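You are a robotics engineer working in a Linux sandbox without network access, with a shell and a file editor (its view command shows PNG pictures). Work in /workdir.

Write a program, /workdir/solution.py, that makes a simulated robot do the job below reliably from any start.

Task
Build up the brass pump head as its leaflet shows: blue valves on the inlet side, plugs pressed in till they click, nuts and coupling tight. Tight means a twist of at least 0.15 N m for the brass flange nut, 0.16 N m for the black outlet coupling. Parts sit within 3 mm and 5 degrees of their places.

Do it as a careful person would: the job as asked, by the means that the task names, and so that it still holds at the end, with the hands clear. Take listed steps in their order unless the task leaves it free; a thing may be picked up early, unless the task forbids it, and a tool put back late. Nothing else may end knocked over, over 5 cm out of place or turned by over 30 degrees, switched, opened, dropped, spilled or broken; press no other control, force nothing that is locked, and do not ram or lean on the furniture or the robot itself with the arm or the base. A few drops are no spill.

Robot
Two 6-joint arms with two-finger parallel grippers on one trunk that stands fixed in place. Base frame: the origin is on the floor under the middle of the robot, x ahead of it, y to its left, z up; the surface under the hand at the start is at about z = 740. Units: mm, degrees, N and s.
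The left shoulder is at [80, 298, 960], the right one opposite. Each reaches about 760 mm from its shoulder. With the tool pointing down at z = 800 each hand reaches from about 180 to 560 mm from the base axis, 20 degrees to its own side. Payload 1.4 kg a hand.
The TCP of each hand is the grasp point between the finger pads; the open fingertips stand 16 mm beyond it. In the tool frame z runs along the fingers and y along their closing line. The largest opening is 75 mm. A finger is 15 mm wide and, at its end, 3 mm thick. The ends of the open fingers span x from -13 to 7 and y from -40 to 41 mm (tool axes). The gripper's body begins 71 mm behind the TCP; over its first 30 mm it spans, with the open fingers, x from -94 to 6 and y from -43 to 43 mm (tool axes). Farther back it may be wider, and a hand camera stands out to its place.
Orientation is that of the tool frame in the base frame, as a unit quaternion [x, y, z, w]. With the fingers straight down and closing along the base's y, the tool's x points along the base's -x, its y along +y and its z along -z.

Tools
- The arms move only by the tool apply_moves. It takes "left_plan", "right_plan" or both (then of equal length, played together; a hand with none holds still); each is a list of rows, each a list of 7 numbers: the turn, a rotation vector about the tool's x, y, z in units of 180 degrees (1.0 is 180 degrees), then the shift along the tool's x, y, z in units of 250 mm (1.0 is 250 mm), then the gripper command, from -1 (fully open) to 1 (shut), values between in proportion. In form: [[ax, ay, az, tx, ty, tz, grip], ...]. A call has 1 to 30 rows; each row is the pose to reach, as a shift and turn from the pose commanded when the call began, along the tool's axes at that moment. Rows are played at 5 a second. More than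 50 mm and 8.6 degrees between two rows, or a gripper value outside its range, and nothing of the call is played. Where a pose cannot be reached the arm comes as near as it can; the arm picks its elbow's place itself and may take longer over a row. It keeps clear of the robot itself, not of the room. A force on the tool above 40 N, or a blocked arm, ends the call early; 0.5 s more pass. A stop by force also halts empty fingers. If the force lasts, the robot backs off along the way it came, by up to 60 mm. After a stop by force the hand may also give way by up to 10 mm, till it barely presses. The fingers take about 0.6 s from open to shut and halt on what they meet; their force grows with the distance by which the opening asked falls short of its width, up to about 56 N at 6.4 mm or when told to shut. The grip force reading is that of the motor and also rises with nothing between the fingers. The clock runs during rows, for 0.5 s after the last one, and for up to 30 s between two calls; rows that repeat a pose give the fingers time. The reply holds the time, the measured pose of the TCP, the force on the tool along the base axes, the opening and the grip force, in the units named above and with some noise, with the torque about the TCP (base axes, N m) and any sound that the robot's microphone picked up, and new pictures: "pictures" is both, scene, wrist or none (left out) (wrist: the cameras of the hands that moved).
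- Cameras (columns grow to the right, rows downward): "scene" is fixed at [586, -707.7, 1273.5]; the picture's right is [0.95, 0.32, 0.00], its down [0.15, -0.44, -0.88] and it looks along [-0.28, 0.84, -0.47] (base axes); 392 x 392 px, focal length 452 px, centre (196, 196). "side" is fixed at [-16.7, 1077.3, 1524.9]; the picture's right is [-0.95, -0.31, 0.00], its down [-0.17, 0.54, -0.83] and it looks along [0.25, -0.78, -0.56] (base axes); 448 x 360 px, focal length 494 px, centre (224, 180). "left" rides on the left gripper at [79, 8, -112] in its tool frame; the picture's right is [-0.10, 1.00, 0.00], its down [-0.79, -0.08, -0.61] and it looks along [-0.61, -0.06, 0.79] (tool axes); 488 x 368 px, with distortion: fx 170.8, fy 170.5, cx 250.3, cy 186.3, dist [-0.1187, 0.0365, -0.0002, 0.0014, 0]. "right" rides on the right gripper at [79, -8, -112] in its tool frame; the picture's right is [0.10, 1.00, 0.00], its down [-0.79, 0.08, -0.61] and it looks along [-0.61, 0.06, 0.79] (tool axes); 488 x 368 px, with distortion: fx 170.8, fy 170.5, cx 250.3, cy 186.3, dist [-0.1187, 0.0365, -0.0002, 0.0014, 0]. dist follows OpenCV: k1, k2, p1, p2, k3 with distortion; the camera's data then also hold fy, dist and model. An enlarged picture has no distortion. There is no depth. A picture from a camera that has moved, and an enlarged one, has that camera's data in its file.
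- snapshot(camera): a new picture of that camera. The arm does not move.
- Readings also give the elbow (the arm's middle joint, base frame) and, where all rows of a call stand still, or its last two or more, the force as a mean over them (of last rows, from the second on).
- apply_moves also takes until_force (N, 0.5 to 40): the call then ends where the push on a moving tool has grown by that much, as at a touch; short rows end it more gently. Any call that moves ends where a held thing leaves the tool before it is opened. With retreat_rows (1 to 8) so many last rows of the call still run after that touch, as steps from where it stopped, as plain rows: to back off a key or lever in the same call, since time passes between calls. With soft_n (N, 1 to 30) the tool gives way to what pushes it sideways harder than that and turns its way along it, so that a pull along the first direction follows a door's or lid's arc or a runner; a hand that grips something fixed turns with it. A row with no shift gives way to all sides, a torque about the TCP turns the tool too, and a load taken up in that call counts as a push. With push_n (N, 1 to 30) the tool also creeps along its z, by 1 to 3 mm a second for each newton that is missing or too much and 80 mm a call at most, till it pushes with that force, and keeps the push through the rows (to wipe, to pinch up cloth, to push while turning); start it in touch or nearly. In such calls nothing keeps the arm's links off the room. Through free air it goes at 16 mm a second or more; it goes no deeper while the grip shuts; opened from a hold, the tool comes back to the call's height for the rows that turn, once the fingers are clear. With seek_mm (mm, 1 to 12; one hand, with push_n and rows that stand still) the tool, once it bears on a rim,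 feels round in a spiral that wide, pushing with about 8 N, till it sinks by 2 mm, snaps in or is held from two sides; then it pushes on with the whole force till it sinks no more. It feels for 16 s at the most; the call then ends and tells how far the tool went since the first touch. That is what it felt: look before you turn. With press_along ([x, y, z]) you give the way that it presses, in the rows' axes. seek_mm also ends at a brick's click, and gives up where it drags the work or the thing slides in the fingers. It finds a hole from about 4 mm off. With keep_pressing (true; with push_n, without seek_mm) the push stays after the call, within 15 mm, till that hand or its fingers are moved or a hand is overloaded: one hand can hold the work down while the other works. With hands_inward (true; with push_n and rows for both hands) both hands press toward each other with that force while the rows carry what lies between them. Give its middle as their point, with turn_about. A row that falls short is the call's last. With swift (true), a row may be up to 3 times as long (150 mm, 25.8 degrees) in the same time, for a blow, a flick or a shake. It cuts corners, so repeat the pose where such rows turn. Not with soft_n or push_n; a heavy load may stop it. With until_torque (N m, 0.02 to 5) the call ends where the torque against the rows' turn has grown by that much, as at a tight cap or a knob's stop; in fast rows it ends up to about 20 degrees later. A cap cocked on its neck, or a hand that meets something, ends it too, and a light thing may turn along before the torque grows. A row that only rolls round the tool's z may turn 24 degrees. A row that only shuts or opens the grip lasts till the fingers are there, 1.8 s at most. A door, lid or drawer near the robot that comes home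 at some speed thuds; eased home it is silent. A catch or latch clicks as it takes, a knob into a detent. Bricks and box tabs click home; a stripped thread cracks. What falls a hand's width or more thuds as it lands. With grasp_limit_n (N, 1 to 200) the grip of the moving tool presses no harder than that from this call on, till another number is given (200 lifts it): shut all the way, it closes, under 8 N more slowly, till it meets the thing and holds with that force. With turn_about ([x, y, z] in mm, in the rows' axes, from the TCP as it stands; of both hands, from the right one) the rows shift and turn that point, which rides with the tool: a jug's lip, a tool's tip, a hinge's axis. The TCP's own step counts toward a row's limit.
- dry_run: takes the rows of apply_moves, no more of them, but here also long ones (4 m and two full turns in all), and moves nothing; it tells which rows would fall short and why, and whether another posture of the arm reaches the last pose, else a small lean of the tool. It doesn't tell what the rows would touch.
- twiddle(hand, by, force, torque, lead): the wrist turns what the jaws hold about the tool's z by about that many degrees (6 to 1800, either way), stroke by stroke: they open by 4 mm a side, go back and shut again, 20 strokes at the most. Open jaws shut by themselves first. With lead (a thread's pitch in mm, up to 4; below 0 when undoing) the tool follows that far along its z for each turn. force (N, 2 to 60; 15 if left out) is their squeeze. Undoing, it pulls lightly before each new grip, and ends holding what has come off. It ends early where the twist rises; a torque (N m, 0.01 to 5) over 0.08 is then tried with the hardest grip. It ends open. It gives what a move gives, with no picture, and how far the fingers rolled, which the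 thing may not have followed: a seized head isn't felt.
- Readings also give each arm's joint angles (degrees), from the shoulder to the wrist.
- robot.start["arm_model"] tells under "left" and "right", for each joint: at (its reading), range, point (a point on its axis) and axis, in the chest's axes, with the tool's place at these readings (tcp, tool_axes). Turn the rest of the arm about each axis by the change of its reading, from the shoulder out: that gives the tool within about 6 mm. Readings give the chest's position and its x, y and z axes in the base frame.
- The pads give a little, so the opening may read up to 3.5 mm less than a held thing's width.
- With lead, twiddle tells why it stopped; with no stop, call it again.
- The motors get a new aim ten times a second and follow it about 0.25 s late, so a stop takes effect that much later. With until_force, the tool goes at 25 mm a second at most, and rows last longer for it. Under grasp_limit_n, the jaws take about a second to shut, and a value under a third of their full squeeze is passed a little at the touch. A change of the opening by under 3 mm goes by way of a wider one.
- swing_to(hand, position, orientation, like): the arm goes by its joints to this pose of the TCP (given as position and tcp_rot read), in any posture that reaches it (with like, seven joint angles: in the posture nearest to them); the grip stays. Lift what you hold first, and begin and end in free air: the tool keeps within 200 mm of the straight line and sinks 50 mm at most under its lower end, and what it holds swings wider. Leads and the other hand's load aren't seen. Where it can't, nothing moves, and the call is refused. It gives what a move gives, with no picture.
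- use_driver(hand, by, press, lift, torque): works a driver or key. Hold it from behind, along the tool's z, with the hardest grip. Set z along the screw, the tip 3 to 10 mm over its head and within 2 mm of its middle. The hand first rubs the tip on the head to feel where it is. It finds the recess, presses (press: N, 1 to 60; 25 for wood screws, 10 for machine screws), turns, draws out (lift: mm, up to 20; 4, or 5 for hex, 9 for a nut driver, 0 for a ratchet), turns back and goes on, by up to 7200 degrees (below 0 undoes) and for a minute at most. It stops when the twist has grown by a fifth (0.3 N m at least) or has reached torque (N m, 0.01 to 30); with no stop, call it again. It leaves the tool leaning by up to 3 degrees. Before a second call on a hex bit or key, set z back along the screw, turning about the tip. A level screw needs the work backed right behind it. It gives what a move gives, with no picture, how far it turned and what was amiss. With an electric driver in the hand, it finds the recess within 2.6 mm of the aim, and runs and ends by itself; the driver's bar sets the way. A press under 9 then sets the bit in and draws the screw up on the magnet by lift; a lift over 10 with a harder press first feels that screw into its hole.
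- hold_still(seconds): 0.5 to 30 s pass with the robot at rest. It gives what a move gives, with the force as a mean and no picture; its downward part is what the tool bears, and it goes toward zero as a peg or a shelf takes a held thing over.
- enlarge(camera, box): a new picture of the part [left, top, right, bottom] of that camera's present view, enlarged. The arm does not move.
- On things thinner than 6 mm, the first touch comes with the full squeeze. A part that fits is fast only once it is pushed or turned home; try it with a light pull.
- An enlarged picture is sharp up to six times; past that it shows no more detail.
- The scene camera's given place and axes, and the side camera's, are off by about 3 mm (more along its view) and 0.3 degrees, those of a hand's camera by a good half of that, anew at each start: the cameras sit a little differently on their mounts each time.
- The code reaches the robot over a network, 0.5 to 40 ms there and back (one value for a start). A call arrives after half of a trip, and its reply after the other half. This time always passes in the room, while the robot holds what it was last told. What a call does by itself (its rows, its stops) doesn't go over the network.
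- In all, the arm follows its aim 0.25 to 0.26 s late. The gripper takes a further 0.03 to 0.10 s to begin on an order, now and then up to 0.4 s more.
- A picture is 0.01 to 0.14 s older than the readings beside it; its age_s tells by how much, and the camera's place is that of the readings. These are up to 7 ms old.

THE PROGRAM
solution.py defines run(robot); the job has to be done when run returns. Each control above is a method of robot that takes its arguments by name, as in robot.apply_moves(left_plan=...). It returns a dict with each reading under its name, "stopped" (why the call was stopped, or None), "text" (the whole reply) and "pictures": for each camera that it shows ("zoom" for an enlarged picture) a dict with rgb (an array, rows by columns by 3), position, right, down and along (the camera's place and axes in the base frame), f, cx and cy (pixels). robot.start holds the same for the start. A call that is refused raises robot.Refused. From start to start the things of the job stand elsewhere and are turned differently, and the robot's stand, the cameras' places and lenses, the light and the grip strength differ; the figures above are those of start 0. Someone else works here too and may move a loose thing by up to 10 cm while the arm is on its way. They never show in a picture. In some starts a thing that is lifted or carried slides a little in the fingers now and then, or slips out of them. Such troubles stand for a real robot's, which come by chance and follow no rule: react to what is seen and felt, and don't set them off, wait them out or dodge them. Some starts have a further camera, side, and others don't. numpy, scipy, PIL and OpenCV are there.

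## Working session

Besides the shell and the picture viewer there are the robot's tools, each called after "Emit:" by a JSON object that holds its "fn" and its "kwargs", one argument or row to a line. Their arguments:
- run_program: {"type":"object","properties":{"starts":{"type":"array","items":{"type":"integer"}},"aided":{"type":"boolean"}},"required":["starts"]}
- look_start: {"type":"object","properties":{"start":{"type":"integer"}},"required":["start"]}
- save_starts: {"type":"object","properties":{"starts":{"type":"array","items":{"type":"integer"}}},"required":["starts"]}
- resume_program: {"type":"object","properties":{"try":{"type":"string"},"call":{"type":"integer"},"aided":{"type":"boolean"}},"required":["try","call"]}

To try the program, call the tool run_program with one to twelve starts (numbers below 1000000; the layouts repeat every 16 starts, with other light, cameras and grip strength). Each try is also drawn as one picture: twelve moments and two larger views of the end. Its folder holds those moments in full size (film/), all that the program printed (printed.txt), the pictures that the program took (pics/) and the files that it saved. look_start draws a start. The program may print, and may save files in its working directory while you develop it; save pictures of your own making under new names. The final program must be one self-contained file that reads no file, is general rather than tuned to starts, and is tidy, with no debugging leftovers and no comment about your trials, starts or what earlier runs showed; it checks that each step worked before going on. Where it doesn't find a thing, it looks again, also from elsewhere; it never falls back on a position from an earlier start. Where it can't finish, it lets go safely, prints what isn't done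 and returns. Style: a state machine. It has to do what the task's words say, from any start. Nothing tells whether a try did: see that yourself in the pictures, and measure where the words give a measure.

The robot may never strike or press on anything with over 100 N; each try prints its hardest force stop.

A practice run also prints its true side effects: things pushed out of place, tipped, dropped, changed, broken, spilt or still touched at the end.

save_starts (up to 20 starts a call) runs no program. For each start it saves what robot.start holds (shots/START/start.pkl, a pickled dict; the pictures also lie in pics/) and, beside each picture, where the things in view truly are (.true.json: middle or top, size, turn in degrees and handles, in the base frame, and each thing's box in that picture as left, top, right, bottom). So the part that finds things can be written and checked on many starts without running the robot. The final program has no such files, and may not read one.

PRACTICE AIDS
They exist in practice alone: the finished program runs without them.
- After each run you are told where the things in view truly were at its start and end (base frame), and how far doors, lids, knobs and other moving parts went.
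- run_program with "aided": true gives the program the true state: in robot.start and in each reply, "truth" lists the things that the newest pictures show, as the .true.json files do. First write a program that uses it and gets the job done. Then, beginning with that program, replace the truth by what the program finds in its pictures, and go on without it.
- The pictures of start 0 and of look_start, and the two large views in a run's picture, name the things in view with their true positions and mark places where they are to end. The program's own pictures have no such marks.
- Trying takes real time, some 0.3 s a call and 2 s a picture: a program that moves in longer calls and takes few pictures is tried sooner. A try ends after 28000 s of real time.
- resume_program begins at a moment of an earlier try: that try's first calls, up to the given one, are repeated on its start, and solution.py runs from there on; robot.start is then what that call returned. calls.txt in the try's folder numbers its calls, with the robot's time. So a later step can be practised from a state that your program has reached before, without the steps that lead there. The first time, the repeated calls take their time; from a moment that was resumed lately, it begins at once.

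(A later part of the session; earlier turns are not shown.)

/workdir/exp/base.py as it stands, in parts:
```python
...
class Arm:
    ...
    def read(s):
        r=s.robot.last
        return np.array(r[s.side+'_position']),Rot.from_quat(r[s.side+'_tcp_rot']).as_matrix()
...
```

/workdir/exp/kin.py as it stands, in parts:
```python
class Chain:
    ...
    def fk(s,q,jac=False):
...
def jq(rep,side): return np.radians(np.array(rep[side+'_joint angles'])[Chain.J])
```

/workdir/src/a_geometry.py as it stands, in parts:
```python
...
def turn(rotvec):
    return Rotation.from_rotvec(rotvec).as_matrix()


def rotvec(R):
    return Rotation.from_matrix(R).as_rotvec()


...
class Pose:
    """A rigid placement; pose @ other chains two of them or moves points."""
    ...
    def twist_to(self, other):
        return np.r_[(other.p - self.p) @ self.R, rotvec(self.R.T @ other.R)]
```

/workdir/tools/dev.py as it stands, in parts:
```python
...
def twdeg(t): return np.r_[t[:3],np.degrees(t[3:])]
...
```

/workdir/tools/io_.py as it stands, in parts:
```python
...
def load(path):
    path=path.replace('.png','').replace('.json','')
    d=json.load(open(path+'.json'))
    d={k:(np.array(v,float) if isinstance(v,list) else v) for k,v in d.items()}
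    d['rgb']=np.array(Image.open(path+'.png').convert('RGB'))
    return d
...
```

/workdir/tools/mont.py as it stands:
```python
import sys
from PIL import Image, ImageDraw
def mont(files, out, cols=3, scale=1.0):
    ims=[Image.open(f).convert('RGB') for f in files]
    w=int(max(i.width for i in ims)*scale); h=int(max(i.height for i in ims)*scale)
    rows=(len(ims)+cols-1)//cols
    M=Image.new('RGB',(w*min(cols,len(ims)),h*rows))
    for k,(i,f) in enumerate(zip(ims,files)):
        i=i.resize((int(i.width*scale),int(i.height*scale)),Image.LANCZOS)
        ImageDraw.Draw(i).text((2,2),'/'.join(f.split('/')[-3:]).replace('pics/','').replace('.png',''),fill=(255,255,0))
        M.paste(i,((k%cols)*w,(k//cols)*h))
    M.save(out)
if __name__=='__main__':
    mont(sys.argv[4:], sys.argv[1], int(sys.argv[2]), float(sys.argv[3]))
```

```bash
cd /workdir && cat src/c_vision.py tools/dev.py
```

```text
# ----------------------------------------------------------------------------------------------
# Seeing: colours are sorted into stuffs, and shapes are fitted first to those, then to edges
# ----------------------------------------------------------------------------------------------


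def above(value, limit, softness):
    return 0.5 + 0.5 * np.tanh((value - limit) / softness)


class View:
    """An undistorted picture; pose is where its camera is believed to be."""

    def __init__(self, picture, pose=None):
        axes = np.c_[picture["right"], picture["down"], picture["along"]]
        self.pose = pose or Pose(picture["position"], turn(rotvec(axes)))
        self.f, self.centre = picture["f"], np.array([picture["cx"], picture["cy"]]) - 0.5
        self.rgb = np.asarray(picture["rgb"], np.float32)
        self.size = np.array(self.rgb.shape[1::-1])
        self.tone = np.log(cv2.GaussianBlur(self.rgb, (0, 0), 0.7) + 60)
        self.hidden = np.zeros(self.rgb.shape[:2], np.uint8)
        self.stuff = self._sort_colours()

    def _sort_colours(self):
        """How well each pixel suits each stuff, with the green mat as the white balance."""
        r, g, b = np.moveaxis(np.log(cv2.GaussianBlur(self.rgb, (0, 0), 1.0) + 8), 2, 0)
        green, warm = g - (r + b) / 2, (r - b) / 2
        on_mat = (abs(green - 0.13) < 0.04) & (abs(warm) < 0.11)
        mat_green, mat_light = 0.13, math.log(110)
        if on_mat.mean() > 0.03:
            mat_green, mat_light = np.median(green[on_mat]), np.median(g[on_mat])
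            warm = warm - np.median(warm[on_mat])
        greenish = above(green, mat_green * 0.55, 0.02)
        cool, hot = above(-warm, 0.085, 0.03), above(warm, 0.11, 0.04)
        blue, red = above(-warm, 0.25, 0.05), above(-green, 0.14, 0.05) * hot
        yellow = above(green, 0.1 * warm, 0.03)
        grey = (1 - greenish) * (1 - hot) * above(warm, -0.12, 0.03)
        return np.dstack([greenish * (1 - cool) * (1 - hot), cool * (1 - blue) * above(green, -0.025, 0.02),
                          hot * yellow, red, blue, grey * above(mat_light - g, -0.35, 0.15), grey,
                          hot * (1 - yellow) * (1 - red), np.zeros_like(g)]).astype(np.float32)

    def pixels(self, points):
        """Pixels of points given in the camera's frame."""
        return points[..., :2] / np.maximum(points[..., 2:], 1.0) * self.f + self.centre

    def rays(self, pixels):
        flat = (pixels - self.centre) / self.f
        return unit(np.concatenate([flat, np.ones_like(flat[..., :1])], -1))

    def on_level(self, pixels, z):
        """The points at height z that these pixels show."""
        rays = self.rays(np.asarray(pixels, float)) @ self.pose.R.T
        return self.pose.p + rays * (z - self.pose.p[2]) / np.minimum(rays[..., 2:], -1e-3)

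    def hide(self, corners, margin=3.0):
        """Leaves out what a convex body (in the camera's frame) covers."""
        hull = cv2.convexHull(np.clip(self.pixels(corners), -8000, 8000).astype(np.int32))
        cv2.fillConvexPoly(self.hidden, hull, 1)
        width = round(2 * margin * self.f / max(corners[:, 2].max(), 100.0))
        cv2.polylines(self.hidden, [hull], True, 1, max(1, width))

    def index(self, pixels, border=0):
        """Row and column of pixels, and whether the picture shows them."""
        at = np.rint(pixels).astype(int)
        inside = ((at >= border) & (at < self.size - border)).all(-1)
        at = np.clip(at, 0, self.size - 1)
        return at[..., 1], at[..., 0], inside & (self.hidden[at[..., 1], at[..., 0]] == 0)


@dataclass
class Fit:
    """A shape's pose in a camera's frame, what the picture told of it, and how well it suits."""
    pose: Pose
    information: np.ndarray
    pull: np.ndarray
    support: float
    count: int


def probes(view, shape, pose, count=700, rim=6.0):
    """Points on a shape and just outside its outline, with the stuff that each should show."""
    eye = pose.inv.p
    ahead = unit(shape.middle - eye)
    across = np.linalg.svd(ahead[None])[2][1:]
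    to_corners = shape.corners - eye
    flat = np.clip(to_corners @ across.T / np.maximum(to_corners @ ahead, 1.0)[:, None], -1.5, 1.5)
    depth = norm(shape.middle - eye)
    middle, size, angle = cv2.minAreaRect(flat.astype(np.float32))
    size = np.array(size) + 2 * rim / depth
    step = math.sqrt(size.prod() / count)
    grid = np.stack(np.meshgrid(*(np.linspace(-s / 2, s / 2, round(s / step)) for s in size)), -1)
    rays = unit(ahead + (grid.reshape(-1, 2) @ turn(Z * angle * DEG)[:2, :2].T + middle) @ across)
    distance, stuff = shape.cast(eye, rays)
    return eye + rays * np.where(np.isfinite(distance), distance, depth)[:, None], stuff


def colour_scores(view, pose, twists, points, stuff):
    """For each twist of the pose, how well the probes show their stuffs, from -1 to 1."""
    moved = points @ (pose.R @ turn(twists[:, 3:])).transpose(0, 2, 1) + (pose @ twists[:, :3])[:, None]
    row, column, shown = view.index(view.pixels(moved))
    outside = stuff == MAT
    main = np.bincount(stuff[~outside], minlength=ANY)[:ANY].argmax()
    suits = np.where(outside, view.stuff[row, column, MAT] - view.stuff[row, column, main],
                     2 * view.stuff[row, column, stuff] - 1) * shown
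    inside = ~outside & (stuff != ANY)
    return suits @ (0.6 * inside / max(inside.sum(), 1) + 0.4 * outside / max(outside.sum(), 1))


def fit_colours(view, shape, pose, covariance, rounds=7, samples=160):
    """Searches round a pose for the one whose colours suit best; gives it with its score."""
    random = np.random.default_rng(0)
    scale = np.linalg.cholesky(covariance)
    mean, root, best = np.zeros(6), np.eye(6), np.zeros(6)
    for k in range(rounds):
        if k in (0, rounds // 2):
            points, stuff = probes(view, shape, pose.twisted(scale @ mean))
        tries = np.r_[[best, mean], mean + random.standard_normal((samples * (1 if k else 3), 6)) @ root.T]
        scores = colour_scores(view, pose, tries @ scale.T, points, stuff)
        order = np.argsort(0.002 * (tries ** 2).sum(1) - scores)
        elite = tries[order[:samples // 8]]
        best, mean = elite[0], elite.mean(0)
        root = np.linalg.cholesky(1.2 * np.cov(elite.T) + 0.1 * root @ root.T)
    return pose.twisted(scale @ mean), scores[order[0]]


def visible_edges(view, shape, pose):
    """Edge points that the picture should show, their normals in it, and the stuff on each side."""
    eye = pose.inv.p
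    step = max(4 * norm(shape.middle - eye) / view.f, shape.radius / 55)
    points, tangents = shape.edges(eye, min(step, shape.radius / 8))
    seen = pose @ points
    keep = view.index(view.pixels(seen), 4)[2] & (seen[:, 2] > 20)
    keep[keep] = shape.cast(eye, unit(points[keep] - eye))[0] > norm(points[keep] - eye, axis=1) - 0.8
    points, tangents = points[keep], tangents[keep]
    pixels = view.pixels(pose @ points)
    along = unit(view.pixels(pose @ (points + 0.1 * tangents)) - pixels)
    normals = np.c_[-along[:, 1], along[:, 0]]
    aside = normals * np.maximum(2.0, 0.8 * view.f / seen[keep, 2:])
    sides = [shape.cast(eye, view.rays(pixels + s * aside) @ pose.R)[1] for s in (-1, 1)]
    return points, pixels, normals, sides


def edge_candidates(view, pixels, normals, sides, reach, most=4):
    """Offsets along each normal at which the picture has a likely edge, and their weights."""
    offsets = np.arange(-reach - 1, reach + 1.1, 0.5)
    line = pixels[:, None] + normals[:, None] * offsets[:, None]
    along = np.c_[normals[:, 1], -normals[:, 0]][:, None]
    tone = sum(cv2.remap(view.tone, (line + along * t).astype(np.float32), None, cv2.INTER_CUBIC,
                         borderMode=cv2.BORDER_REPLICATE) for t in (-1.5, 0, 1.5)) / 3
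    slope = np.gradient(tone, 0.5, axis=1)
    grey = slope.mean(2, keepdims=True)
    strength = norm(grey + 2 * (slope - grey), axis=2)
    before, here, after = strength[:, :-2], strength[:, 1:-1], strength[:, 2:]
    place = offsets[1:-1] + 0.25 * (after - before) / np.maximum(2 * here - before - after, 1e-6)
    near, far = (view.index(line[:, 1:-1] + normals[:, None] * s)[:2] for s in (-2.5, 2.5))
    a, b = sides[0][:, None], sides[1][:, None]
    change = view.stuff[(*near, a)] - view.stuff[(*far, a)] + view.stuff[(*far, b)] - view.stuff[(*near, b)]
    suits = np.where(a == b, 0.6, 0.15 + np.clip(change, 0, 0.85))
    weight = ((here > before) & (here >= after)) * suits * here ** 2 / (here ** 2 + 0.06 ** 2)
    top = np.argsort(-weight, axis=1)[:, :most]
    return np.clip(np.take_along_axis(place, top, 1), -99, 99), np.take_along_axis(weight, top, 1)


def fit_edges(view, shape, start, prior, covariance, widths=((5, 3, 2, 1.5), (1.5, 1, 1))):
    """Draws a shape's edges onto the picture's, from the pose start and held by a prior."""
    pose, stiffness = start, np.linalg.inv(covariance)
    for stage in widths:
        points, pixels, normals, sides = visible_edges(view, shape, pose)
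        if len(points) < 12:
            return Fit(start, np.zeros((6, 6)), np.zeros(6), 0.0, 0)
        places, weights = edge_candidates(view, pixels, normals, sides, 2.5 * stage[0])
        seen = pose @ points
        push = np.c_[normals, -(normals * seen[:, :2]).sum(1) / seen[:, 2]] * view.f / seen[:, 2:] @ pose.R
        jacobian = np.c_[push, np.cross(points, push)]
        twist, back = np.zeros(6), pose.twist_to(prior)
        for width in np.repeat(stage, 3):
            likely = weights * np.exp(-0.5 * ((places - (jacobian @ twist)[:, None]) / width) ** 2)
            total = likely.sum(1)
            target = (likely * places).sum(1) / (total + 1e-9)
            trust = total / (total + 0.15)
            weighted = jacobian.T * trust * min(1.0, 100 / len(points)) / width
            information = weighted @ jacobian
            twist = np.linalg.solve(information + stiffness, weighted @ target + stiffness @ back)
        pose = pose.twisted(twist)
    return Fit(pose, information, weighted @ (target - jacobian @ twist), trust.mean(), len(points))
import sys,glob,os,time
sys.path.insert(0,'/workdir/tools')
from io_ import *
for _f in sorted(glob.glob('/workdir/src/[a-y]_*.py')): exec(compile(open(_f).read(),_f,'exec'))
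def draw(view,items,im=None,scale=1):
    im=view.rgb.astype(np.uint8).copy() if im is None else im
    if scale!=1: im=cv2.resize(im,None,fx=scale,fy=scale,interpolation=cv2.INTER_CUBIC)
    for shape,pose,col in items:
        pts,pix,n,s=visible_edges(view,shape,pose)
        for p,nn in zip(pix,n):
            t=np.array([nn[1],-nn[0]])*.7
            a=((p-t+.5)*scale-.5)*16;b=((p+t+.5)*scale-.5)*16
            cv2.line(im,(int(a[0]),int(a[1])),(int(b[0]),int(b[1])),col,1,cv2.LINE_AA,4)
    return im
def label(im,t,y=12):
    cv2.putText(im,t,(2,y),0,.42,(0,0,0),3);cv2.putText(im,t,(2,y),0,.42,(255,255,0),1); return im
PAL=np.array([[0,110,0],[70,110,160],[220,170,0],[255,0,0],[0,0,255],[0,0,0],[200,200,200],[150,70,30],[0,0,0]],np.float32)
def stuffim(view):
    s=view.stuff.copy(); s[...,STEEL]-=s[...,BLACK]*.7
    im=np.clip(s@PAL,0,255); im[view.hidden>0]=im[view.hidden>0]*.5+[60,0,60]; return im.astype(np.uint8)
def twdeg(t): return np.r_[t[:3],np.degrees(t[3:])]
def oldrun(d):
    """pictures of exp runs matched with their log entries"""
    st,LOG=pickle.load(open(d+'/log.pkl','rb')); fs=sorted(glob.glob(d+'/pics/*zoom.png')); out=[]; last=st; hist=[]
    for l in LOG:
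        if 'left_position' in l['rep']: last=l['rep']; hist.append(l)
        if l['name']=='enlarge': out.append(dict(file=fs[len(out)],cam=l['kw']['camera'],rep=last,move=hist[-1] if hist else None))
    return st,out
```

```bash
cd /workdir && cat exp/base.py exp/kin.py exp/mov.py tools/io_.py tools/ba.py
```

```text
import numpy as np, pickle, time, math
from scipy.spatial.transform import Rotation as Rot
np.set_printoptions(precision=2, suppress=True, linewidth=160)
LOG=[]
class Rec:
    def __init__(s, robot): s.r=robot; s.start=robot.start; s.Refused=robot.Refused; s.n=0; s.last=robot.start
    def __getattr__(s, name):
        def f(**kw):
            t0=time.time(); s.n+=1
            rep=getattr(s.r,name)(**kw)
            d={k:v for k,v in rep.items() if k!='pictures'}
            d['pictures']={c:{a:b for a,b in p.items() if a!='rgb'} for c,p in rep.get('pictures',{}).items()}
            LOG.append(dict(n=s.n,name=name,kw=kw,rep=d,dt=time.time()-t0))
            if 'left_position' in rep: s.last=rep
            return rep
        return f
def save(robot):
    st={k:v for k,v in robot.start.items() if k!='pictures'}
    pickle.dump((st,LOG),open('log.pkl','wb'))
DOWN=np.diag([-1.,1,-1])
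def down(yaw=0,pitch=0,roll=0):
    return Rot.from_euler('z',yaw,degrees=True).as_matrix()@Rot.from_euler('y',-pitch,degrees=True).as_matrix()@Rot.from_euler('x',roll,degrees=True).as_matrix()@DOWN
class Arm:
    def __init__(s,robot,side):
        s.robot=robot; s.side=side; s.p,s.R=s.read(); s.g=-1
    def read(s):
        r=s.robot.last
        return np.array(r[s.side+'_position']),Rot.from_quat(r[s.side+'_tcp_rot']).as_matrix()
    def rows(s,p,R,g,step=40,turn=8,hold=0):
        d=s.R.T@(np.array(p)-s.p); w=Rot.from_matrix(s.R.T@R).as_rotvec()
        n=max(1,math.ceil(np.linalg.norm(d)/step),math.ceil(np.degrees(np.linalg.norm(w))/turn))
        rows=[list(w*k/n/np.pi)+list(d*k/n/250)+[g] for k in range(1,n+1)]
        return [[float(x) for x in r] for r in rows+[rows[-1]]*hold]
    def move(s,p=None,R=None,g=None,step=40,turn=8,hold=0,**kw):
        p=s.p if p is None else np.array(p,float); R=s.R if R is None else R; g=s.g if g is None else g
        rep=s.robot.apply_moves(**{s.side+'_plan':s.rows(p,R,g,step,turn,hold)},**kw)
        s.p,s.R,s.g=p,R,g
        LOG[-1]['cmd']=(s.side,p,R)
        return rep
    def swing(s,p,R):
        rep=s.robot.swing_to(hand=s.side,position=[float(x) for x in p],orientation=[float(x) for x in Rot.from_matrix(R).as_quat()])
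        s.p,s.R=np.array(p,float),R
        LOG[-1]['cmd']=(s.side,s.p,R)
        return rep
    def err(s):
        p,R=s.read()
        return p-s.p, np.degrees(Rot.from_matrix(R@s.R.T).as_rotvec())
def project(pic,P):
    d=np.atleast_2d(P)-pic['position']
    x=d@pic['right']/(d@pic['along']); y=d@pic['down']/(d@pic['along'])
    if 'dist' in pic:
        k=pic['dist']; r2=x*x+y*y; g=1+k[0]*r2+k[1]*r2*r2; x=x*g; y=y*g
    return np.c_[pic['cx']+pic['f']*x,pic['cy']+pic['f']*y]
def zoom_fixed(robot,cam,P,size):
    pic=robot.start['pictures'][cam]; u,v=project(pic,P)[0]
    h=size/2*pic['f']/((np.array(P)-pic['position'])@pic['along'])
    H,W=pic['rgb'].shape[:2]
    return robot.enlarge(camera=cam,box=[float(u-h),float(v-h*H/W),float(u+h),float(v+h*H/W)])
def zoom_hand(robot,side,z,u=250,v=180):
    return robot.enlarge(camera=side,box=[u-244/z,v-184/z,u+244/z,v+184/z])
class Chain:
    J=[0,1,3,4,5,6]
    def __init__(s,start,side):
        m=start['arm_model'][side]
        s.at=np.radians(np.array(m['at'])[s.J]); s.range=np.radians(np.array(m['range'])[s.J])
        s.point=np.array(m['point'])[s.J]+[0,0,960.]
        ax=np.array(m['axis'])[s.J]; s.axis=ax/np.linalg.norm(ax,axis=1)[:,None]
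        s.tcp=np.array(m['tcp'])+[0,0,960.]; s.R=Rot.from_matrix(np.array(m['tool_axes']).T).as_matrix()
    def fk(s,q,jac=False):
        Rs=Rot.from_rotvec(s.axis*(q-s.at)[:,None]).as_matrix()
        R=np.eye(3); t=np.zeros(3); A=[];P=[]
        for i in range(6):
            A.append(R@s.axis[i]); P.append(R@s.point[i]+t)
            t=t+R@(s.point[i]-Rs[i]@s.point[i]); R=R@Rs[i]
        p=R@s.tcp+t
        if jac:
            A=np.array(A);P=np.array(P)
            return p,R@s.R,np.vstack([np.cross(A,p-P).T,A.T]),P
        return p,R@s.R
    def ik(s,p,R,q):
        q=q.copy()
        for it in range(60):
            p0,R0,J,_=s.fk(q,True)
            e=np.r_[p-p0,200*Rot.from_matrix(R@R0.T).as_rotvec()]
            if np.linalg.norm(e)<1e-3: break
            J[3:]*=200
            d=np.linalg.solve(J.T@J+1*np.eye(6),J.T@e)
            q+=d*min(1,0.4/np.abs(d).max())
        return q
def jq(rep,side): return np.radians(np.array(rep[side+'_joint angles'])[Chain.J])
import cv2
def jmove(A,C,q1,g=None,**kw):
    """joint-interpolated move"""
    q0=A.q; g=A.g if g is None else g
    for n in range(1,200):
        P=[C.fk(q0+(q1-q0)*k/n) for k in range(n+1)]
        if all(np.linalg.norm(a[0]-b[0])<45 and Rot.from_matrix(a[1].T@b[1]).magnitude()<np.radians(8) for a,b in zip(P,P[1:])): break
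    P=P[1:]
    while P:
        part,P=P[:30],P[30:]
        rows=[[float(x) for x in list(Rot.from_matrix(A.R.T@R).as_rotvec()/np.pi)+list(A.R.T@(p-A.p)/250)+[g]] for p,R in part]
        rep=A.robot.apply_moves(**{A.side+'_plan':rows},**({} if P else kw))
        A.p,A.R=part[-1]; LOG[-1]['cmd']=(A.side,A.p,A.R)
    A.q=q1; A.g=g; LOG[-1]['qc']=q1
    return rep
def solve(C,p,roll=0,tilt=0,side=0):
    sh=C.point[0]; az=np.degrees(np.arctan2(p[1]-sh[1],p[0]-sh[0]))
    for th in range(tilt,80,2):
        R=down(az,th,side)@Rot.from_euler('z',-roll,degrees=True).as_matrix()
        q=C.ik(np.array(p,float),R,np.radians([az*C.axis[0][2],30,80,40,90,0.]))
        if np.linalg.norm(C.fk(q)[0]-p)<.1 and (q>C.range[:,0]+.04).all() and (q<C.range[:,1]-.04).all() and q[2]>np.radians(25): return q
def rough_head(pic):
    a=cv2.GaussianBlur(pic['rgb'].astype(np.float32),(0,0),1)+1
    m=((a[...,0]-a[...,2])/(a[...,0]+a[...,2])>.25)&(a[...,1]/a[...,0]>.6)&(a[...,1]/a[...,0]<.92)
    X,Y=np.meshgrid(np.arange(300,650,4.),np.arange(-250,250,4.),indexing='ij')
    uv=project(pic,np.c_[X.ravel(),Y.ravel(),X.ravel()*0+780]).astype(np.float32).reshape(*X.shape,2)
    t=cv2.GaussianBlur(cv2.remap(m.astype(np.float32),uv,None,cv2.INTER_LINEAR),(0,0),15,borderType=cv2.BORDER_CONSTANT)
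    i=np.unravel_index(t.argmax(),t.shape); return np.array([X[i],Y[i],780.])
def zoom_on(robot,cam,pic,P,size):
    d=np.array(P)-pic['position']; d/=np.linalg.norm(d)
    if d@pic['along']<.4: return
    a=np.cross(d,[0.1,0,1]); a/=np.linalg.norm(a); b=np.cross(d,a)
    uv=project(pic,[P+size/2*(a*np.cos(t)+b*np.sin(t)) for t in np.arange(8)*np.pi/4])
    H,W=pic['rgb'].shape[:2]
    lo=np.maximum(uv.min(0),0); hi=np.minimum(uv.max(0),[W,H])
    if (hi-lo>20).all(): return robot.enlarge(camera=cam,box=[float(x) for x in (*lo,*hi)])
def arms(robot):
    out=[]
    for s in ('left','right'):
        A=Arm(robot,s); A.C=Chain(robot.start,s); A.q=A.C.at.copy(); A.p,A.R=A.C.fk(A.q); out.append(A)
    return out
import json, numpy as np, cv2, pickle
from PIL import Image
np.set_printoptions(precision=2, suppress=True, linewidth=170)
def load(path):
    path=path.replace('.png','').replace('.json','')
    d=json.load(open(path+'.json'))
    d={k:(np.array(v,float) if isinstance(v,list) else v) for k,v in d.items()}
    d['rgb']=np.array(Image.open(path+'.png').convert('RGB'))
    return d
def ray(p,uv):
    d=p['along']+p['right']*(uv[0]-p['cx'])/p['f']+p['down']*(uv[1]-p['cy'])/p['f']
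    return d/np.linalg.norm(d)
def tri(obs):
    A=np.zeros((3,3));b=np.zeros(3)
    for p,uv in obs:
        d=ray(p,uv);M=np.eye(3)-np.outer(d,d);A+=M;b+=M@p['position']
    return np.linalg.solve(A,b)
def onz(p,uv,z):
    d=ray(p,uv); return p['position']+d*(z-p['position'][2])/d[2]
def tile(ims,out,cols=3,scale=1.0):
    ims=[cv2.resize(i,None,fx=scale,fy=scale,interpolation=cv2.INTER_AREA if scale<1 else cv2.INTER_CUBIC) if scale!=1 else i for i in ims]
    ims=[np.dstack([i]*3) if i.ndim==2 else i for i in ims]
    h=max(i.shape[0] for i in ims);w=max(i.shape[1] for i in ims);rows=(len(ims)+cols-1)//cols
    M=np.zeros((h*rows,w*min(cols,len(ims)),3),np.uint8)
    for k,i in enumerate(ims): M[k//cols*h:k//cols*h+i.shape[0],k%cols*w:k%cols*w+i.shape[1]]=i
    Image.fromarray(M).save(out)
def plot(series,title='',size=(380,300),lim=None,line=False):
    im=np.full((size[1],size[0],3),255,np.uint8); A=np.vstack([np.array(s).reshape(-1,2) for s in series])
    lo,hi=(A.min(0),A.max(0)) if lim is None else map(np.array,lim); sp=(hi-lo)*1.1+1e-9; lo=lo-sp*.045
    f=lambda p:(int((p[0]-lo[0])/sp[0]*size[0]),int(size[1]-(p[1]-lo[1])/sp[1]*size[1]))
    for ax in(0,1):
        st=10**np.floor(np.log10(sp[ax]/3)); st*=5 if sp[ax]/st>20 else 2 if sp[ax]/st>10 else 1
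        for t in np.arange(np.ceil(lo[ax]/st)*st,lo[ax]+sp[ax],st):
            c=(120,)*3 if abs(t)<1e-9 else (225,)*3
            if ax==0: x=f([t,0])[0]; cv2.line(im,(x,0),(x,size[1]),c); cv2.putText(im,'%g'%round(t,4),(x,size[1]-3),0,.33,(0,0,0))
            else: y=f([0,t])[1]; cv2.line(im,(0,y),(size[0],y),c); cv2.putText(im,'%g'%round(t,4),(1,y),0,.33,(0,0,0))
    for s,c in zip(series,[(220,0,0),(0,0,220),(0,150,0),(200,120,0),(150,0,150),(0,150,150),(0,0,0)]*5):
        s=np.array(s).reshape(-1,2)
        for p in s: cv2.circle(im,f(p),2,c,-1)
        if line:
            for a,b in zip(s,s[1:]): cv2.line(im,f(a),f(b),c)
    cv2.putText(im,title,(40,14),0,.45,(0,0,0)); cv2.rectangle(im,(0,0),(size[0]-1,size[1]-1),(0,0,0)); return im
from dev import *
def bundle(make,P,free,obs,widths=(2,1.5,1,1,.8,.8),step=2.5,prior=None,verbose=True):
    """obs: list of [view,pose]; refines dict P in place"""
    for width in widths:
        S=make(P); SP=[make({**P,k:P[k]+1e-4}) for k in free]
        n=len(free); Hs=np.eye(n+2)*.3; bs=np.zeros(n+2); back=[]; sup=[]
        for o in obs:
            view,pose=o[:2]; eye=pose.inv.p
            pts,tan=S.edges(eye,step); D=[s.edges(eye,step)[0] for s in SP]
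            if any(len(d)!=len(pts) for d in D): back.append(None); continue
            seen=pose@pts
            keep=view.index(view.pixels(seen),4)[2]&(seen[:,2]>20)
            keep[keep]=S.cast(eye,unit(pts[keep]-eye))[0]>norm(pts[keep]-eye,axis=1)-.8
            D=np.array([(d-pts)[keep]/1e-4 for d in D]); pts,tan,seen=pts[keep],tan[keep],seen[keep]
            pix=view.pixels(seen); al=unit(view.pixels(pose@(pts+.1*tan))-pix); nor=np.c_[-al[:,1],al[:,0]]
            aside=nor*np.maximum(2.,.8*view.f/seen[:,2:])
            sides=[S.cast(eye,view.rays(pix+s*aside)@pose.R)[1] for s in(-1,1)]
            pl,w=edge_candidates(view,pix,nor,sides,3*width)
            push=np.c_[nor,-(nor*seen[:,:2]).sum(1)/seen[:,2]]*view.f/seen[:,2:]@pose.R
            J=np.c_[push,np.cross(pts,push)]; K=np.c_[(D*push).sum(2).T,nor]
            lk=w*np.exp(-.5*(pl/width)**2); tot=lk.sum(1); tg=(lk*pl).sum(1)/(tot+1e-9); tr=tot/(tot+.15)
            A=(J.T*tr)@J+(np.eye(6)*1e-2 if prior is None else np.linalg.inv(prior)); B=(J.T*tr)@K; a=(J.T*tr)@tg; Ai=np.linalg.inv(A)
            Hs+=(K.T*tr)@K-B.T@Ai@B; bs+=(K.T*tr)@tg-B.T@Ai@a; back.append((Ai,B,a)); sup.append(tr.mean())
        full=np.linalg.solve(Hs,bs)
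        d=np.r_[np.linalg.solve(Hs[:n,:n],bs[:n]),0,0]
        for k,x in zip(free,d): P[k]+=x
        for o,b in zip(obs,back):
            if b: o[1]=o[1].twisted(b[0]@(b[2]-b[1]@d))
        if verbose: print(width,round(np.mean(sup),3),round(np.abs(d).max(),3),'pp',full[n:])
    print({k:round(float(P[k]),2) for k in P})
```

```bash
cd /workdir && python3 tools/mont.py view/a.png 4 1 $(for i in 0 1 2 3 4 5 6 7 8 9 10 11 12 13 14 15; do ls shots/$i/pics/*scene.png | head -1; done); ls shots/0/pics; cat shots/0/pics/000_scene.true.json | head -c 1500; cat solution.py | tail -50
```

```text
000_left.json
000_left.png
000_left.true.json
000_right.json
000_right.png
000_right.true.json
000_scene.json
000_scene.png
000_scene.true.json
000_side.json
000_side.png
000_side.true.json
{"time_s": 0.0, "things": [{"name": "blue check valve", "centre": [298.0, 375.0, 755.0], "size": [22.0, 22.0, 30.0], "yaw": 116.0, "tilt": 0, "foot_top_z": [740.0, 770.0], "box": [217, 165, 225, 178]}, {"name": "blue check valve", "centre": [550.0, 158.0, 755.0], "size": [22.0, 22.0, 30.0], "yaw": -54.0, "tilt": 0, "foot_top_z": [740.0, 770.0], "box": [301, 220, 312, 235]}, {"name": "blue check valve", "centre": [528.0, 96.0, 755.0], "size": [22.0, 22.0, 30.0], "yaw": 72.0, "tilt": 0, "foot_top_z": [740.0, 770.0], "box": [286, 233, 298, 249]}, {"name": "black valve cover", "centre": [218.0, 23.0, 756.0], "size": [180.0, 30.0, 8.0], "yaw": -99.0, "tilt": 0, "foot_top_z": [752.0, 760.0], "box": [108, 211, 168, 258]}, {"name": "red check valve", "centre": [210.0, 282.0, 755.0], "size": [22.0, 22.0, 30.0], "yaw": -57.0, "tilt": 0, "foot_top_z": [740.0, 770.0], "box": [175, 175, 184, 188]}, {"name": "red check valve", "centre": [414.0, 281.0, 755.0], "size": [22.0, 22.0, 30.0], "yaw": -163.0, "tilt":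 0, "foot_top_z": [740.0, 770.0], "box": [251, 186, 260, 200]}, {"name": "red check valve", "centre": [544.0, 247.0, 755.0], "size": [22.0, 22.0, 30.0], "yaw": 145.0, "tilt": 0, "foot_top_z": [740.0, 770.0], "box": [303, 200, 313, 215]}, {"name": "black valve cover", "centre": [280.0, 18.0, 756.0], "size": [180.0, 30.0, 8.0], "yaw": -90.0, "tilt": 0, "foot_top_z": [752.0, 760.0], "box": [141, 215, 188, 267]}, {"name": "large jetter", "centre": [313.0, -72.0, 748.0], "size": [16.0, 16.0    H,W=pic['rgb'].shape[:2]
    lo=np.maximum(uv.min(0),0); hi=np.minimum(uv.max(0),[W,H])
    if (hi-lo>20).all(): return robot.enlarge(camera=cam,box=[float(x) for x in (*lo,*hi)])
def arms(robot):
    out=[]
    for s in ('left','right'):
        A=Arm(robot,s); A.C=Chain(robot.start,s); A.q=A.C.at.copy(); A.p,A.R=A.C.fk(A.q); out.append(A)
    return out
def run(robot):
    robot=Rec(robot); t0=time.time(); rng=np.random.default_rng(1)
    try:
        L,R=arms(robot)
        H=rough_head(robot.start['pictures']['scene'])+[0,10,0]
        for c in ('scene','side'): zoom_on(robot,c,robot.start['pictures'][c],H,330)
        for A,s in ((R,-1),(L,1)):
            A.park=solve(A.C,[300,s*400,1000]); jmove(A,A.C,A.park)
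            A.swing(A.p,A.R)
        def cam(A,r):
            p,Rm=A.read(); pic=dict(robot.start['pictures'][A.side]); p0,R0=A.C.fk(A.C.at); T=Rm@R0.T
            pic['position']=p+T@(pic['position']-p0)
            for k in('right','down','along'): pic[k]=T@pic[k]
            return pic
        for A,s in ((L,1),(R,-1)):
            for p,roll,tilt in [([H[0]-10,H[1]+s*30,890],s*30,0),([H[0]+20,H[1],900],s*10,25)]:
                q0=solve(A.C,p,roll,tilt); jmove(A,A.C,q0); zoom_on(robot,A.side,cam(A,0),H,260)
                sg=np.ones(6)
                for k in range(45):
                    while True:
                        sg2=np.where(rng.random(6)<.3,-sg,sg)
                        q=A.q+sg2*np.radians(rng.choice([0,.3,.6,1,2,4],6)*[.5,1,1,1,.7,1])
                        p1,R1=A.C.fk(q)
                        if (np.abs(q-q0)<np.radians([3,6,8,6,5,8])).all() and p1[2]>865 and np.linalg.norm(p1-A.p)<45 and Rot.from_matrix(A.R.T@R1).magnitude()<.14 and q[3]<1.5: break
                    n=int(rng.choice([1,2,4])); rows=[]
                    for i in range(1,n+1):
                        pp,RR=A.C.fk(A.q+(q-A.q)*i/n); rows.append([float(x) for x in list(Rot.from_matrix(A.R.T@RR).as_rotvec()/np.pi)+list(A.R.T@(pp-A.p)/250)+[-1]])
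                    r=robot.apply_moves(**{A.side+'_plan':rows}); A.p,A.R,A.q=p1,R1,q; LOG[-1].update(qc=q,cmd=(A.side,p1,R1),small=n)
                    if k%9==0:
                        r=robot.hold_still(seconds=1); LOG[-1].update(qc=q,cmd=(A.side,p1,R1),small=0)
                    zoom_on(robot,A.side,cam(A,r),H,260)
            for k in range(24):
                while True:
                    p=[rng.uniform(280,560),s*rng.uniform(-40,330),rng.uniform(885,950)]
                    q=solve(A.C,p,rng.uniform(-100,100),int(rng.choice([0,0,-10,20])),rng.choice([0,0,15,-15]))
                    if q is None: continue
                    pp,RR=A.C.fk(q); d=RR.T@(H-pp)-[79,0,-112]; d/=np.linalg.norm(d)
                    if d@[-.3,0,.95]>.8 and d[0]>-.55: break
                r=jmove(A,A.C,q); zoom_on(robot,A.side,cam(A,r),H,280)
            jmove(A,A.C,A.park)
        print(H,time.time()-t0,time.ctime())
    finally: save(robot)
```

View /workdir/view/a.png

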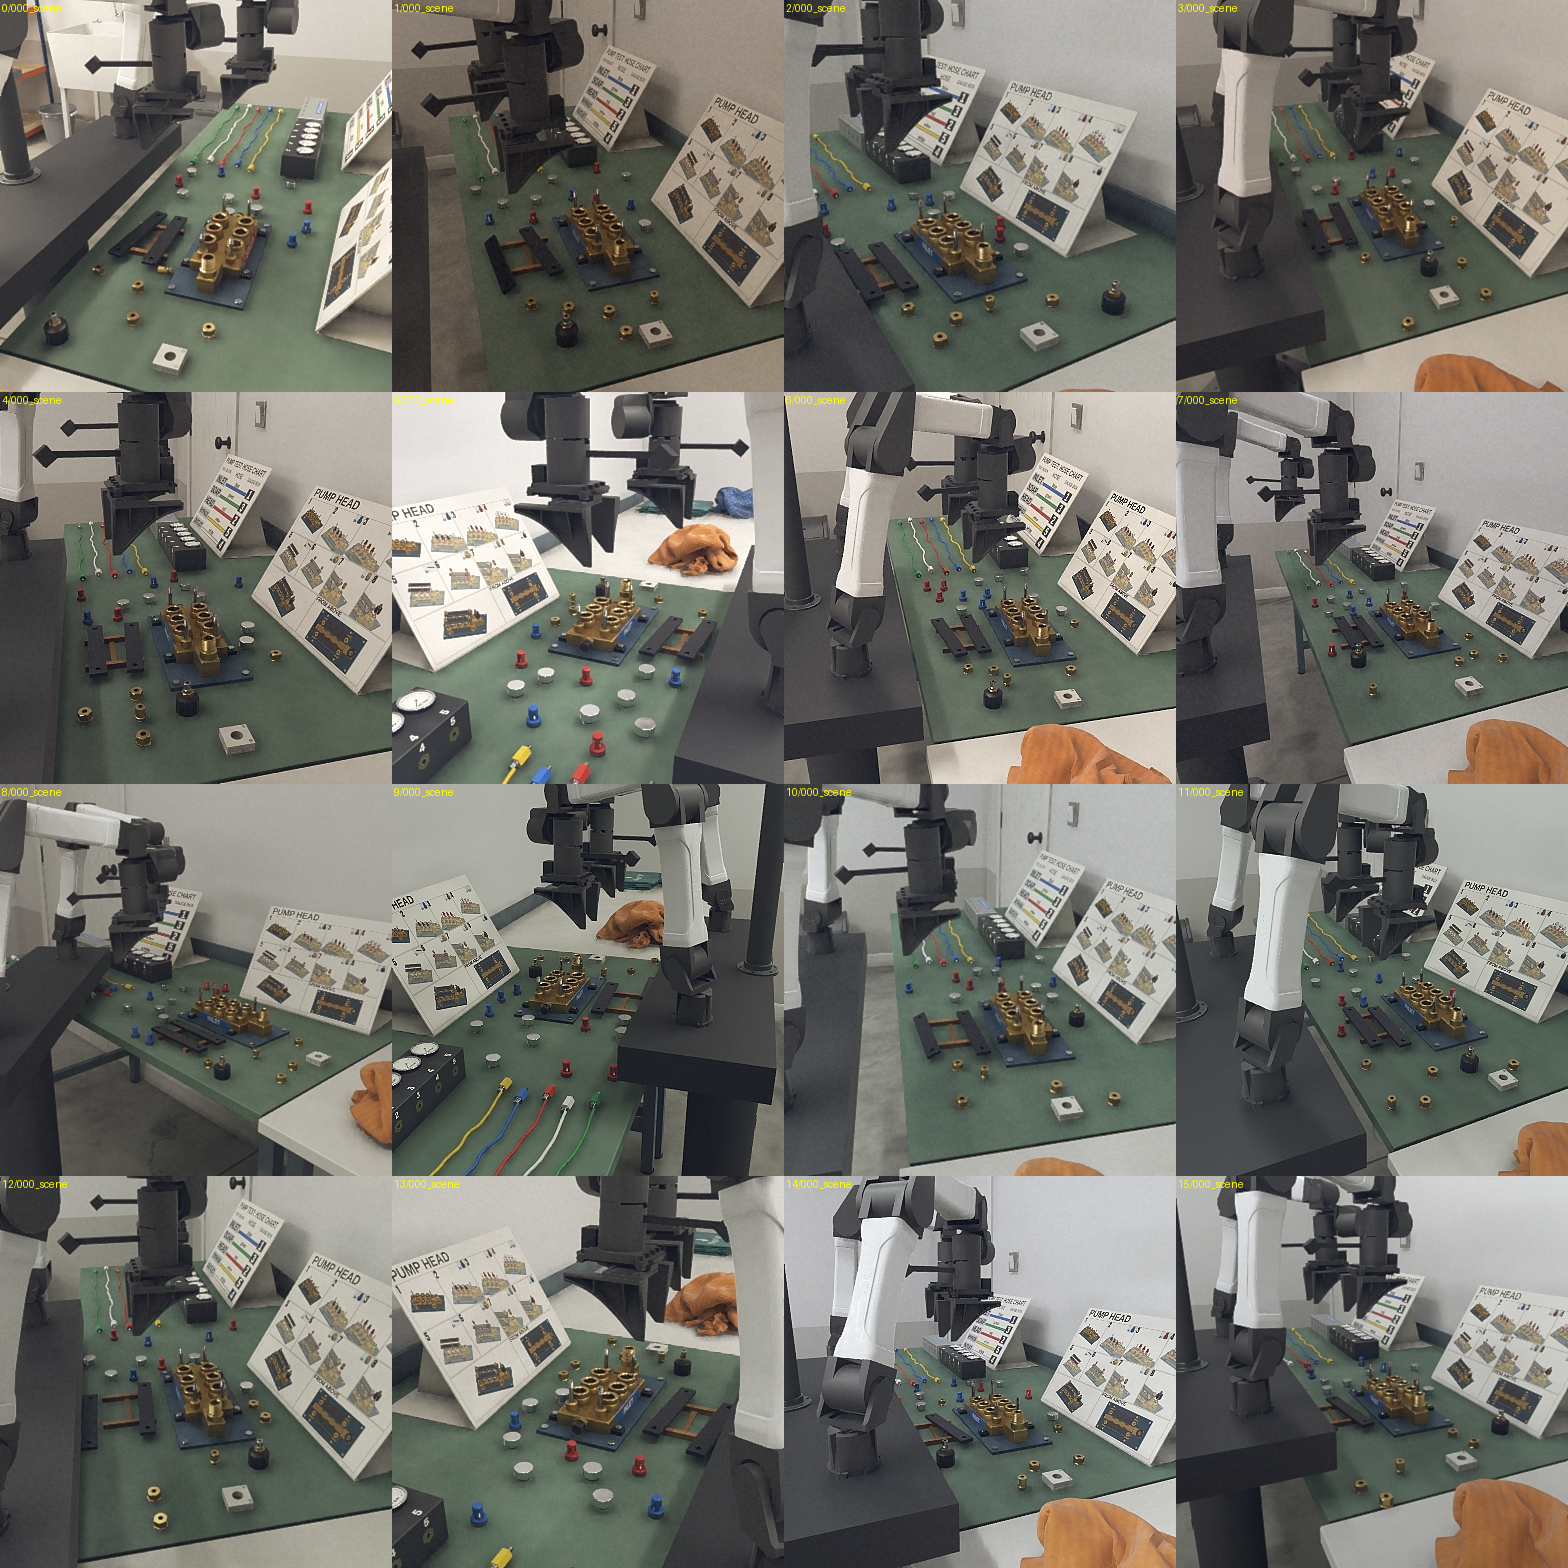

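```bash
cd /workdir && cat > /tmp/t.py <<'E'
from dev import *
D=pickle.load(open('exp/D8.pkl','rb'))
print(type(D), D.keys() if isinstance(D,dict) else len(D))
for k in D:
    v=D[k]; print(k,type(v),len(v))
    st,out=v[:2]
    print([a for a in st]); print(len(out)); 
    print({a:(type(b)) for a,b in out[5].items()})
    print(out[5]['rep']); print(out[5]['move'].keys()); print(out[0].keys())
    print(st['arm_model']['left'])
    break
E
./py /tmp/t.py
```

```text
<class 'dict'> dict_keys([2, 4])
2 <class 'tuple'> 3
['stopped', 'text', 't', 'left_position', 'left_tcp_rot', 'left_wrist_force', 'left_ft_torque', 'left_width', 'left_finger_force', 'left_joint angles', 'left_elbow', 'right_position', 'right_tcp_rot', 'right_wrist_force', 'right_ft_torque', 'right_width', 'right_finger_force', 'right_joint angles', 'right_elbow', 'chest position', 'chest axes', 'arm_model']
234
{'file': <class 'str'>, 'cam': <class 'str'>, 'rep': <class 'dict'>, 'move': <class 'dict'>, 'fit': <class 'tuple'>, 'info': <class 'numpy.ndarray'>, 'campose': <class 'tuple'>}
{'stopped': None, 'text': "t: 13.1\nleft_position: [403.6, -14.7, 880.4]\nleft_tcp_rot: [0.072, 0.997, 0.0, 0.018]\nleft_wrist_force: [-1.9, -0.5, 2.8]\nleft_ft_torque: [-0.01, 0.11, -0.12]\nleft_width: 75.0\nleft_finger_force: 0.1\nleft_joint angles: [40.1, 58.5, 0.0, 39.8, 80.1, 91.2, 31.8]\nleft_elbow: [247.2, 142.2, 1098.0]\nright_position: [299.9, -400.7, 997.5]\nright_tcp_rot: [0.201, 0.98, -0.003, -0.007]\nright_wrist_force: [0.8, -1.1, -0.5]\nright_ft_torque: [-0.05, 0.02, -0.04]\nright_width: 75.0\nright_finger_force: 0.1\nright_joint angles: [-22.6, 7.7, 0.0, 92.4, 80.5, 90.5, 0.6]\nright_elbow: [110.8, -321.0, 1222.0]\nleft joints allow a turn about the tool's z of: [150.0, -80.0]\nchest position: [0.0, -0.0, 960.0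]\nchest axes: [[1.0, 0.0, 0.0], [0.0, 1.0, 0.0], [0.0, 0.0, 1.0]]", 't': 13.1, 'left_position': [403.6, -14.7, 880.4], 'left_tcp_rot': [0.072, 0.997, 0.0, 0.018], 'left_wrist_force': [-1.9, -0.5, 2.8], 'left_ft_torque': [-0.01, 0.11, -0.12], 'left_width': 75.0, 'left_finger_force': 0.1, 'left_joint angles': [40.1, 58.5, 0.0, 39.8, 80.1, 91.2, 31.8], 'left_elbow': [247.2, 142.2, 1098.0], 'right_position': [299.9, -400.7, 997.5], 'right_tcp_rot': [0.201, 0.98, -0.003, -0.007], 'right_wrist_force': [0.8, -1.1, -0.5], 'right_ft_torque': [-0.05, 0.02, -0.04], 'right_width': 75.0, 'right_finger_force': 0.1, 'right_joint angles': [-22.6, 7.7, 0.0, 92.4, 80.5, 90.5, 0.6], 'right_elbow': [110.8, -321.0, 1222.0], "left joints allow a turn about the tool's z of": [150.0, -80.0], 'chest position': [0.0, -0.0, 960.0], 'chest axes': [[1.0, 0.0, 0.0], [0.0, 1.0, 0.0], [0.0, 0.0, 1.0]], 'pictures': {}}
dict_keys(['n', 'name', 'kw', 'rep', 'dt', 'qc', 'cmd', 'small'])
dict_keys(['file', 'cam', 'rep', 'move'])
{'at': [28.0, 10.2, 0.0, 90.55, 79.09, 89.33, 27.35], 'range': [[-148.0, 173.0], [-88.0, 118.0], [0.0, 0.0], [2.0, 175.0], [-88.0, 88.0], [2.0, 178.0], [-118.0, 118.0]], 'point': [[60.0, 300.0, -40.9], [77.6, 290.6, 0.0], [77.6, 290.6, 0.0], [118.9, 268.6, 259.8], [341.3, 150.4, 273.1], [376.4, 131.7, 199.2], [341.4, 149.9, 163.8]], 'axis': [[0.0, 0.0, -1.0], [0.4695, 0.8829, 0.0], [0.0, 0.0, 0.0], [0.4695, 0.8829, 0.0], [0.4695, 0.8829, 0.0], [0.8829, -0.4695, 0.0027], [0.0031, 0.0116, 0.9999]], 'slides': [False, False, False, False, False, False, False], 'tcp': [297.0, 148.9, 32.9], 'tool_axes': [[-0.9999, 0.0115, 0.003], [0.0114, 0.9999, -0.0117], [-0.0031, -0.0116, -0.9999]]}
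```

```bash
cd /workdir && cat > /tmp/t.py <<'E'
from dev import *
from scipy.spatial.transform import Rotation as Rot
exec(open('exp/kin.py').read())
from scipy.optimize import least_squares
D=pickle.load(open('exp/D8.pkl','rb'))
for s in D:
    st,out,H=D[s]; print(type(H),H)
    obs=[]
    for o in out:
        if 'fit' not in o or o['cam'] not in('left','right'): continue
        side=o['cam']; C=Chain(st,side); q=jq(o['rep'],side)
        tool=Pose(o['rep'][side+'_position'],Rot.from_quat(o['rep'][side+'_tcp_rot']).as_matrix())
        cam=Pose(*o['campose'])
        obs.append(dict(side=side,C=C,q=q,tool=tool,cam=cam,fit=Pose(*o['fit'][:2]),info=o['info'],qc=o['move']['qc'],small=o['move'].get('small'),F=o['rep'][side+'_wrist_force'],T=o['rep'][side+'_ft_torque']))
    for side in('left','right'):
        O=[o for o in obs if o['side']==side]
        M=[o['tool'].inv@o['cam'] for o in O]
        tw=np.array([twdeg(M[0].twist_to(m)) for m in M]); print(side,M[0].p,tw.std(0))
        M2=[Pose(*o['C'].fk(o['q'])).inv@o['cam'] for o in O]
        tw=np.array([twdeg(M[0].twist_to(m)) for m in M2]); print(side,tw.mean(0),tw.std(0))
        print(np.median([twdeg(np.sqrt(np.diag(np.linalg.inv(o['info'])))) for o in O],0))
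    print(out[5]['campose'])
E
./py /tmp/t.py; cat runs/008_start2/pics/010_zoom.json
```

```text
<class 'tuple'> (array([405., -17., 740.]), array([[1., 0., 0.],
       [0., 1., 0.],
       [0., 0., 1.]]))
left [  78.1     7.63 -113.55] [0.46 0.3  0.34 0.08 0.09 0.12]
left [ 0.27 -0.25 -0.07 -0.01  0.03 -0.02] [0.49 0.31 0.39 0.08 0.09 0.11]
[0.16 0.14 0.3  0.14 0.18 0.08]
right [  78.54   -7.62 -112.64] [0.38 0.27 0.32 0.09 0.11 0.09]
right [-0.37 -0.17 -0.02 -0.01  0.07 -0.11] [0.35 0.26 0.33 0.09 0.1  0.09]
[0.15 0.14 0.28 0.14 0.16 0.07]
(array([323.5,   4.4, 990.8]), array([[ 0.24,  0.75,  0.62],
       [ 0.97, -0.19, -0.15],
       [ 0.01,  0.64, -0.77]]))
<class 'tuple'> (array([405.,  33., 740.]), array([[1., 0., 0.],
       [0., 1., 0.],
       [0., 0., 1.]]))
left [  79.15    7.37 -113.24] [0.37 0.28 0.33 0.1  0.1  0.14]
left [ 0.53 -0.07 -0.08  0.09 -0.05  0.1 ] [0.4  0.29 0.36 0.1  0.11 0.14]
[0.17 0.14 0.29 0.15 0.19 0.08]
right [  79.1    -7.03 -112.55] [0.39 0.26 0.25 0.09 0.13 0.12]
right [-0.36  0.09  0.1   0.03  0.08 -0.12] [0.37 0.29 0.33 0.1  0.13 0.13]
[0.16 0.17 0.31 0.14 0.18 0.08]
(array([319. ,  39.1, 990.1]), array([[ 0.17,  0.76,  0.63],
       [ 0.99, -0.13, -0.1 ],
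       [ 0.01,  0.64, -0.77]]))cat: runs/008_start2/pics/010_zoom.json: No such file or directory
```

```bash
cd /workdir && f=$(ls runs/008_start2/pics/*zoom.json | sed -n 10p); cat $f; echo; cat > /tmp/t.py <<'E'
from dev import *
np.set_printoptions(precision=5)
from scipy.spatial.transform import Rotation as Rot
exec(open('exp/kin.py').read())
for s in (0,1,2,4,7,9):
    st=pickle.load(open(f'shots/{s}/start.pkl','rb'))
    for side in('left','right'):
        p=st['pictures'][side]; cam=Pose(p['position'],turn(rotvec(np.c_[p['right'],p['down'],p['along']])))
        C=Chain(st,side); m=Pose(C.tcp,C.R).inv@cam
        print(s,side,m.p.round(2),np.degrees(rotvec(m.R)).round(2),p['f'],p['cx'],p['cy'],p.get('dist'),p['rgb'].shape)
print({k:v for k,v in p.items() if k!='rgb'})
E
./py /tmp/t.py
```

```text
{"position": [311.1, 13.3, 988.1], "right": [0.1994, 0.972, 0.1244], "down": [0.802, -0.2348, 0.5493], "along": [0.5632, -0.0098, -0.8263], "f": 303.4, "cx": 346.5, "cy": 234.8, "age_s": 0.041}
0 left [  78.68    7.84 -113.22] [-28.48 -31.32  91.96] 170.8 250.3 186.3 [-0.1187  0.0365 -0.0002  0.0014  0.    ] (368, 488, 3)
0 right [  78.52   -8.   -112.52] [-30.61 -27.67  81.31] 170.8 250.3 186.3 [-0.1187  0.0365 -0.0002  0.0014  0.    ] (368, 488, 3)
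1 left [  79.42    8.39 -113.46] [-28.5  -31.37  91.76] 170.8 250.3 186.3 [-0.1187  0.0365 -0.0002  0.0014  0.    ] (368, 488, 3)
1 right [  79.01   -7.3  -112.47] [-30.6  -27.75  81.08] 170.8 250.3 186.3 [-0.1187  0.0365 -0.0002  0.0014  0.    ] (368, 488, 3)
2 left [  78.65    7.78 -113.46] [-28.37 -31.4   91.77] 170.8 250.3 186.3 [-0.1187  0.0365 -0.0002  0.0014  0.    ] (368, 488, 3)
2 right [  78.6    -8.04 -112.42] [-30.48 -27.74  81.09] 170.8 250.3 186.3 [-0.1187  0.0365 -0.0002  0.0014  0.    ] (368, 488, 3)
4 left [  79.2     8.02 -113.26] [-28.48 -31.45  91.74] 170.8 250.3 186.3 [-0.1187  0.0365 -0.0002  0.0014  0.    ] (368, 488, 3)
4 right [  79.24   -7.35 -112.48] [-30.58 -27.81  81.05] 170.8 250.3 186.3 [-0.1187  0.0365 -0.0002  0.0014  0.    ] (368, 488, 3)
7 left [  78.89    8.54 -113.48] [-28.44 -31.36  91.91] 170.8 250.3 186.3 [-0.1187  0.0365 -0.0002  0.0014  0.    ] (368, 488, 3)
7 right [  78.54   -7.4  -112.33] [-30.58 -27.72  81.23] 170.8 250.3 186.3 [-0.1187  0.0365 -0.0002  0.0014  0.    ] (368, 488, 3)
9 left [  78.99    7.15 -113.21] [-28.41 -31.39  91.72] 170.8 250.3 186.3 [-0.1187  0.0365 -0.0002  0.0014  0.    ] (368, 488, 3)
9 right [  79.17   -8.13 -112.45] [-30.56 -27.75  81.06] 170.8 250.3 186.3 [-0.1187  0.0365 -0.0002  0.0014  0.    ] (368, 488, 3)
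{'position': array([ 228.9, -134.7, 1105.9]), 'right': array([-0.1074,  0.9942,  0.0096]), 'down': array([0.7887, 0.0793, 0.6097]), 'along': array([ 0.6055,  0.0731, -0.7925]), 'f': 170.8, 'cx': 250.3, 'cy': 186.3, 'fy': 170.5, 'dist': array([-0.1187,  0.0365, -0.0002,  0.0014,  0.    ]), 'model': 'radial', 'age_s': 0.047}
```

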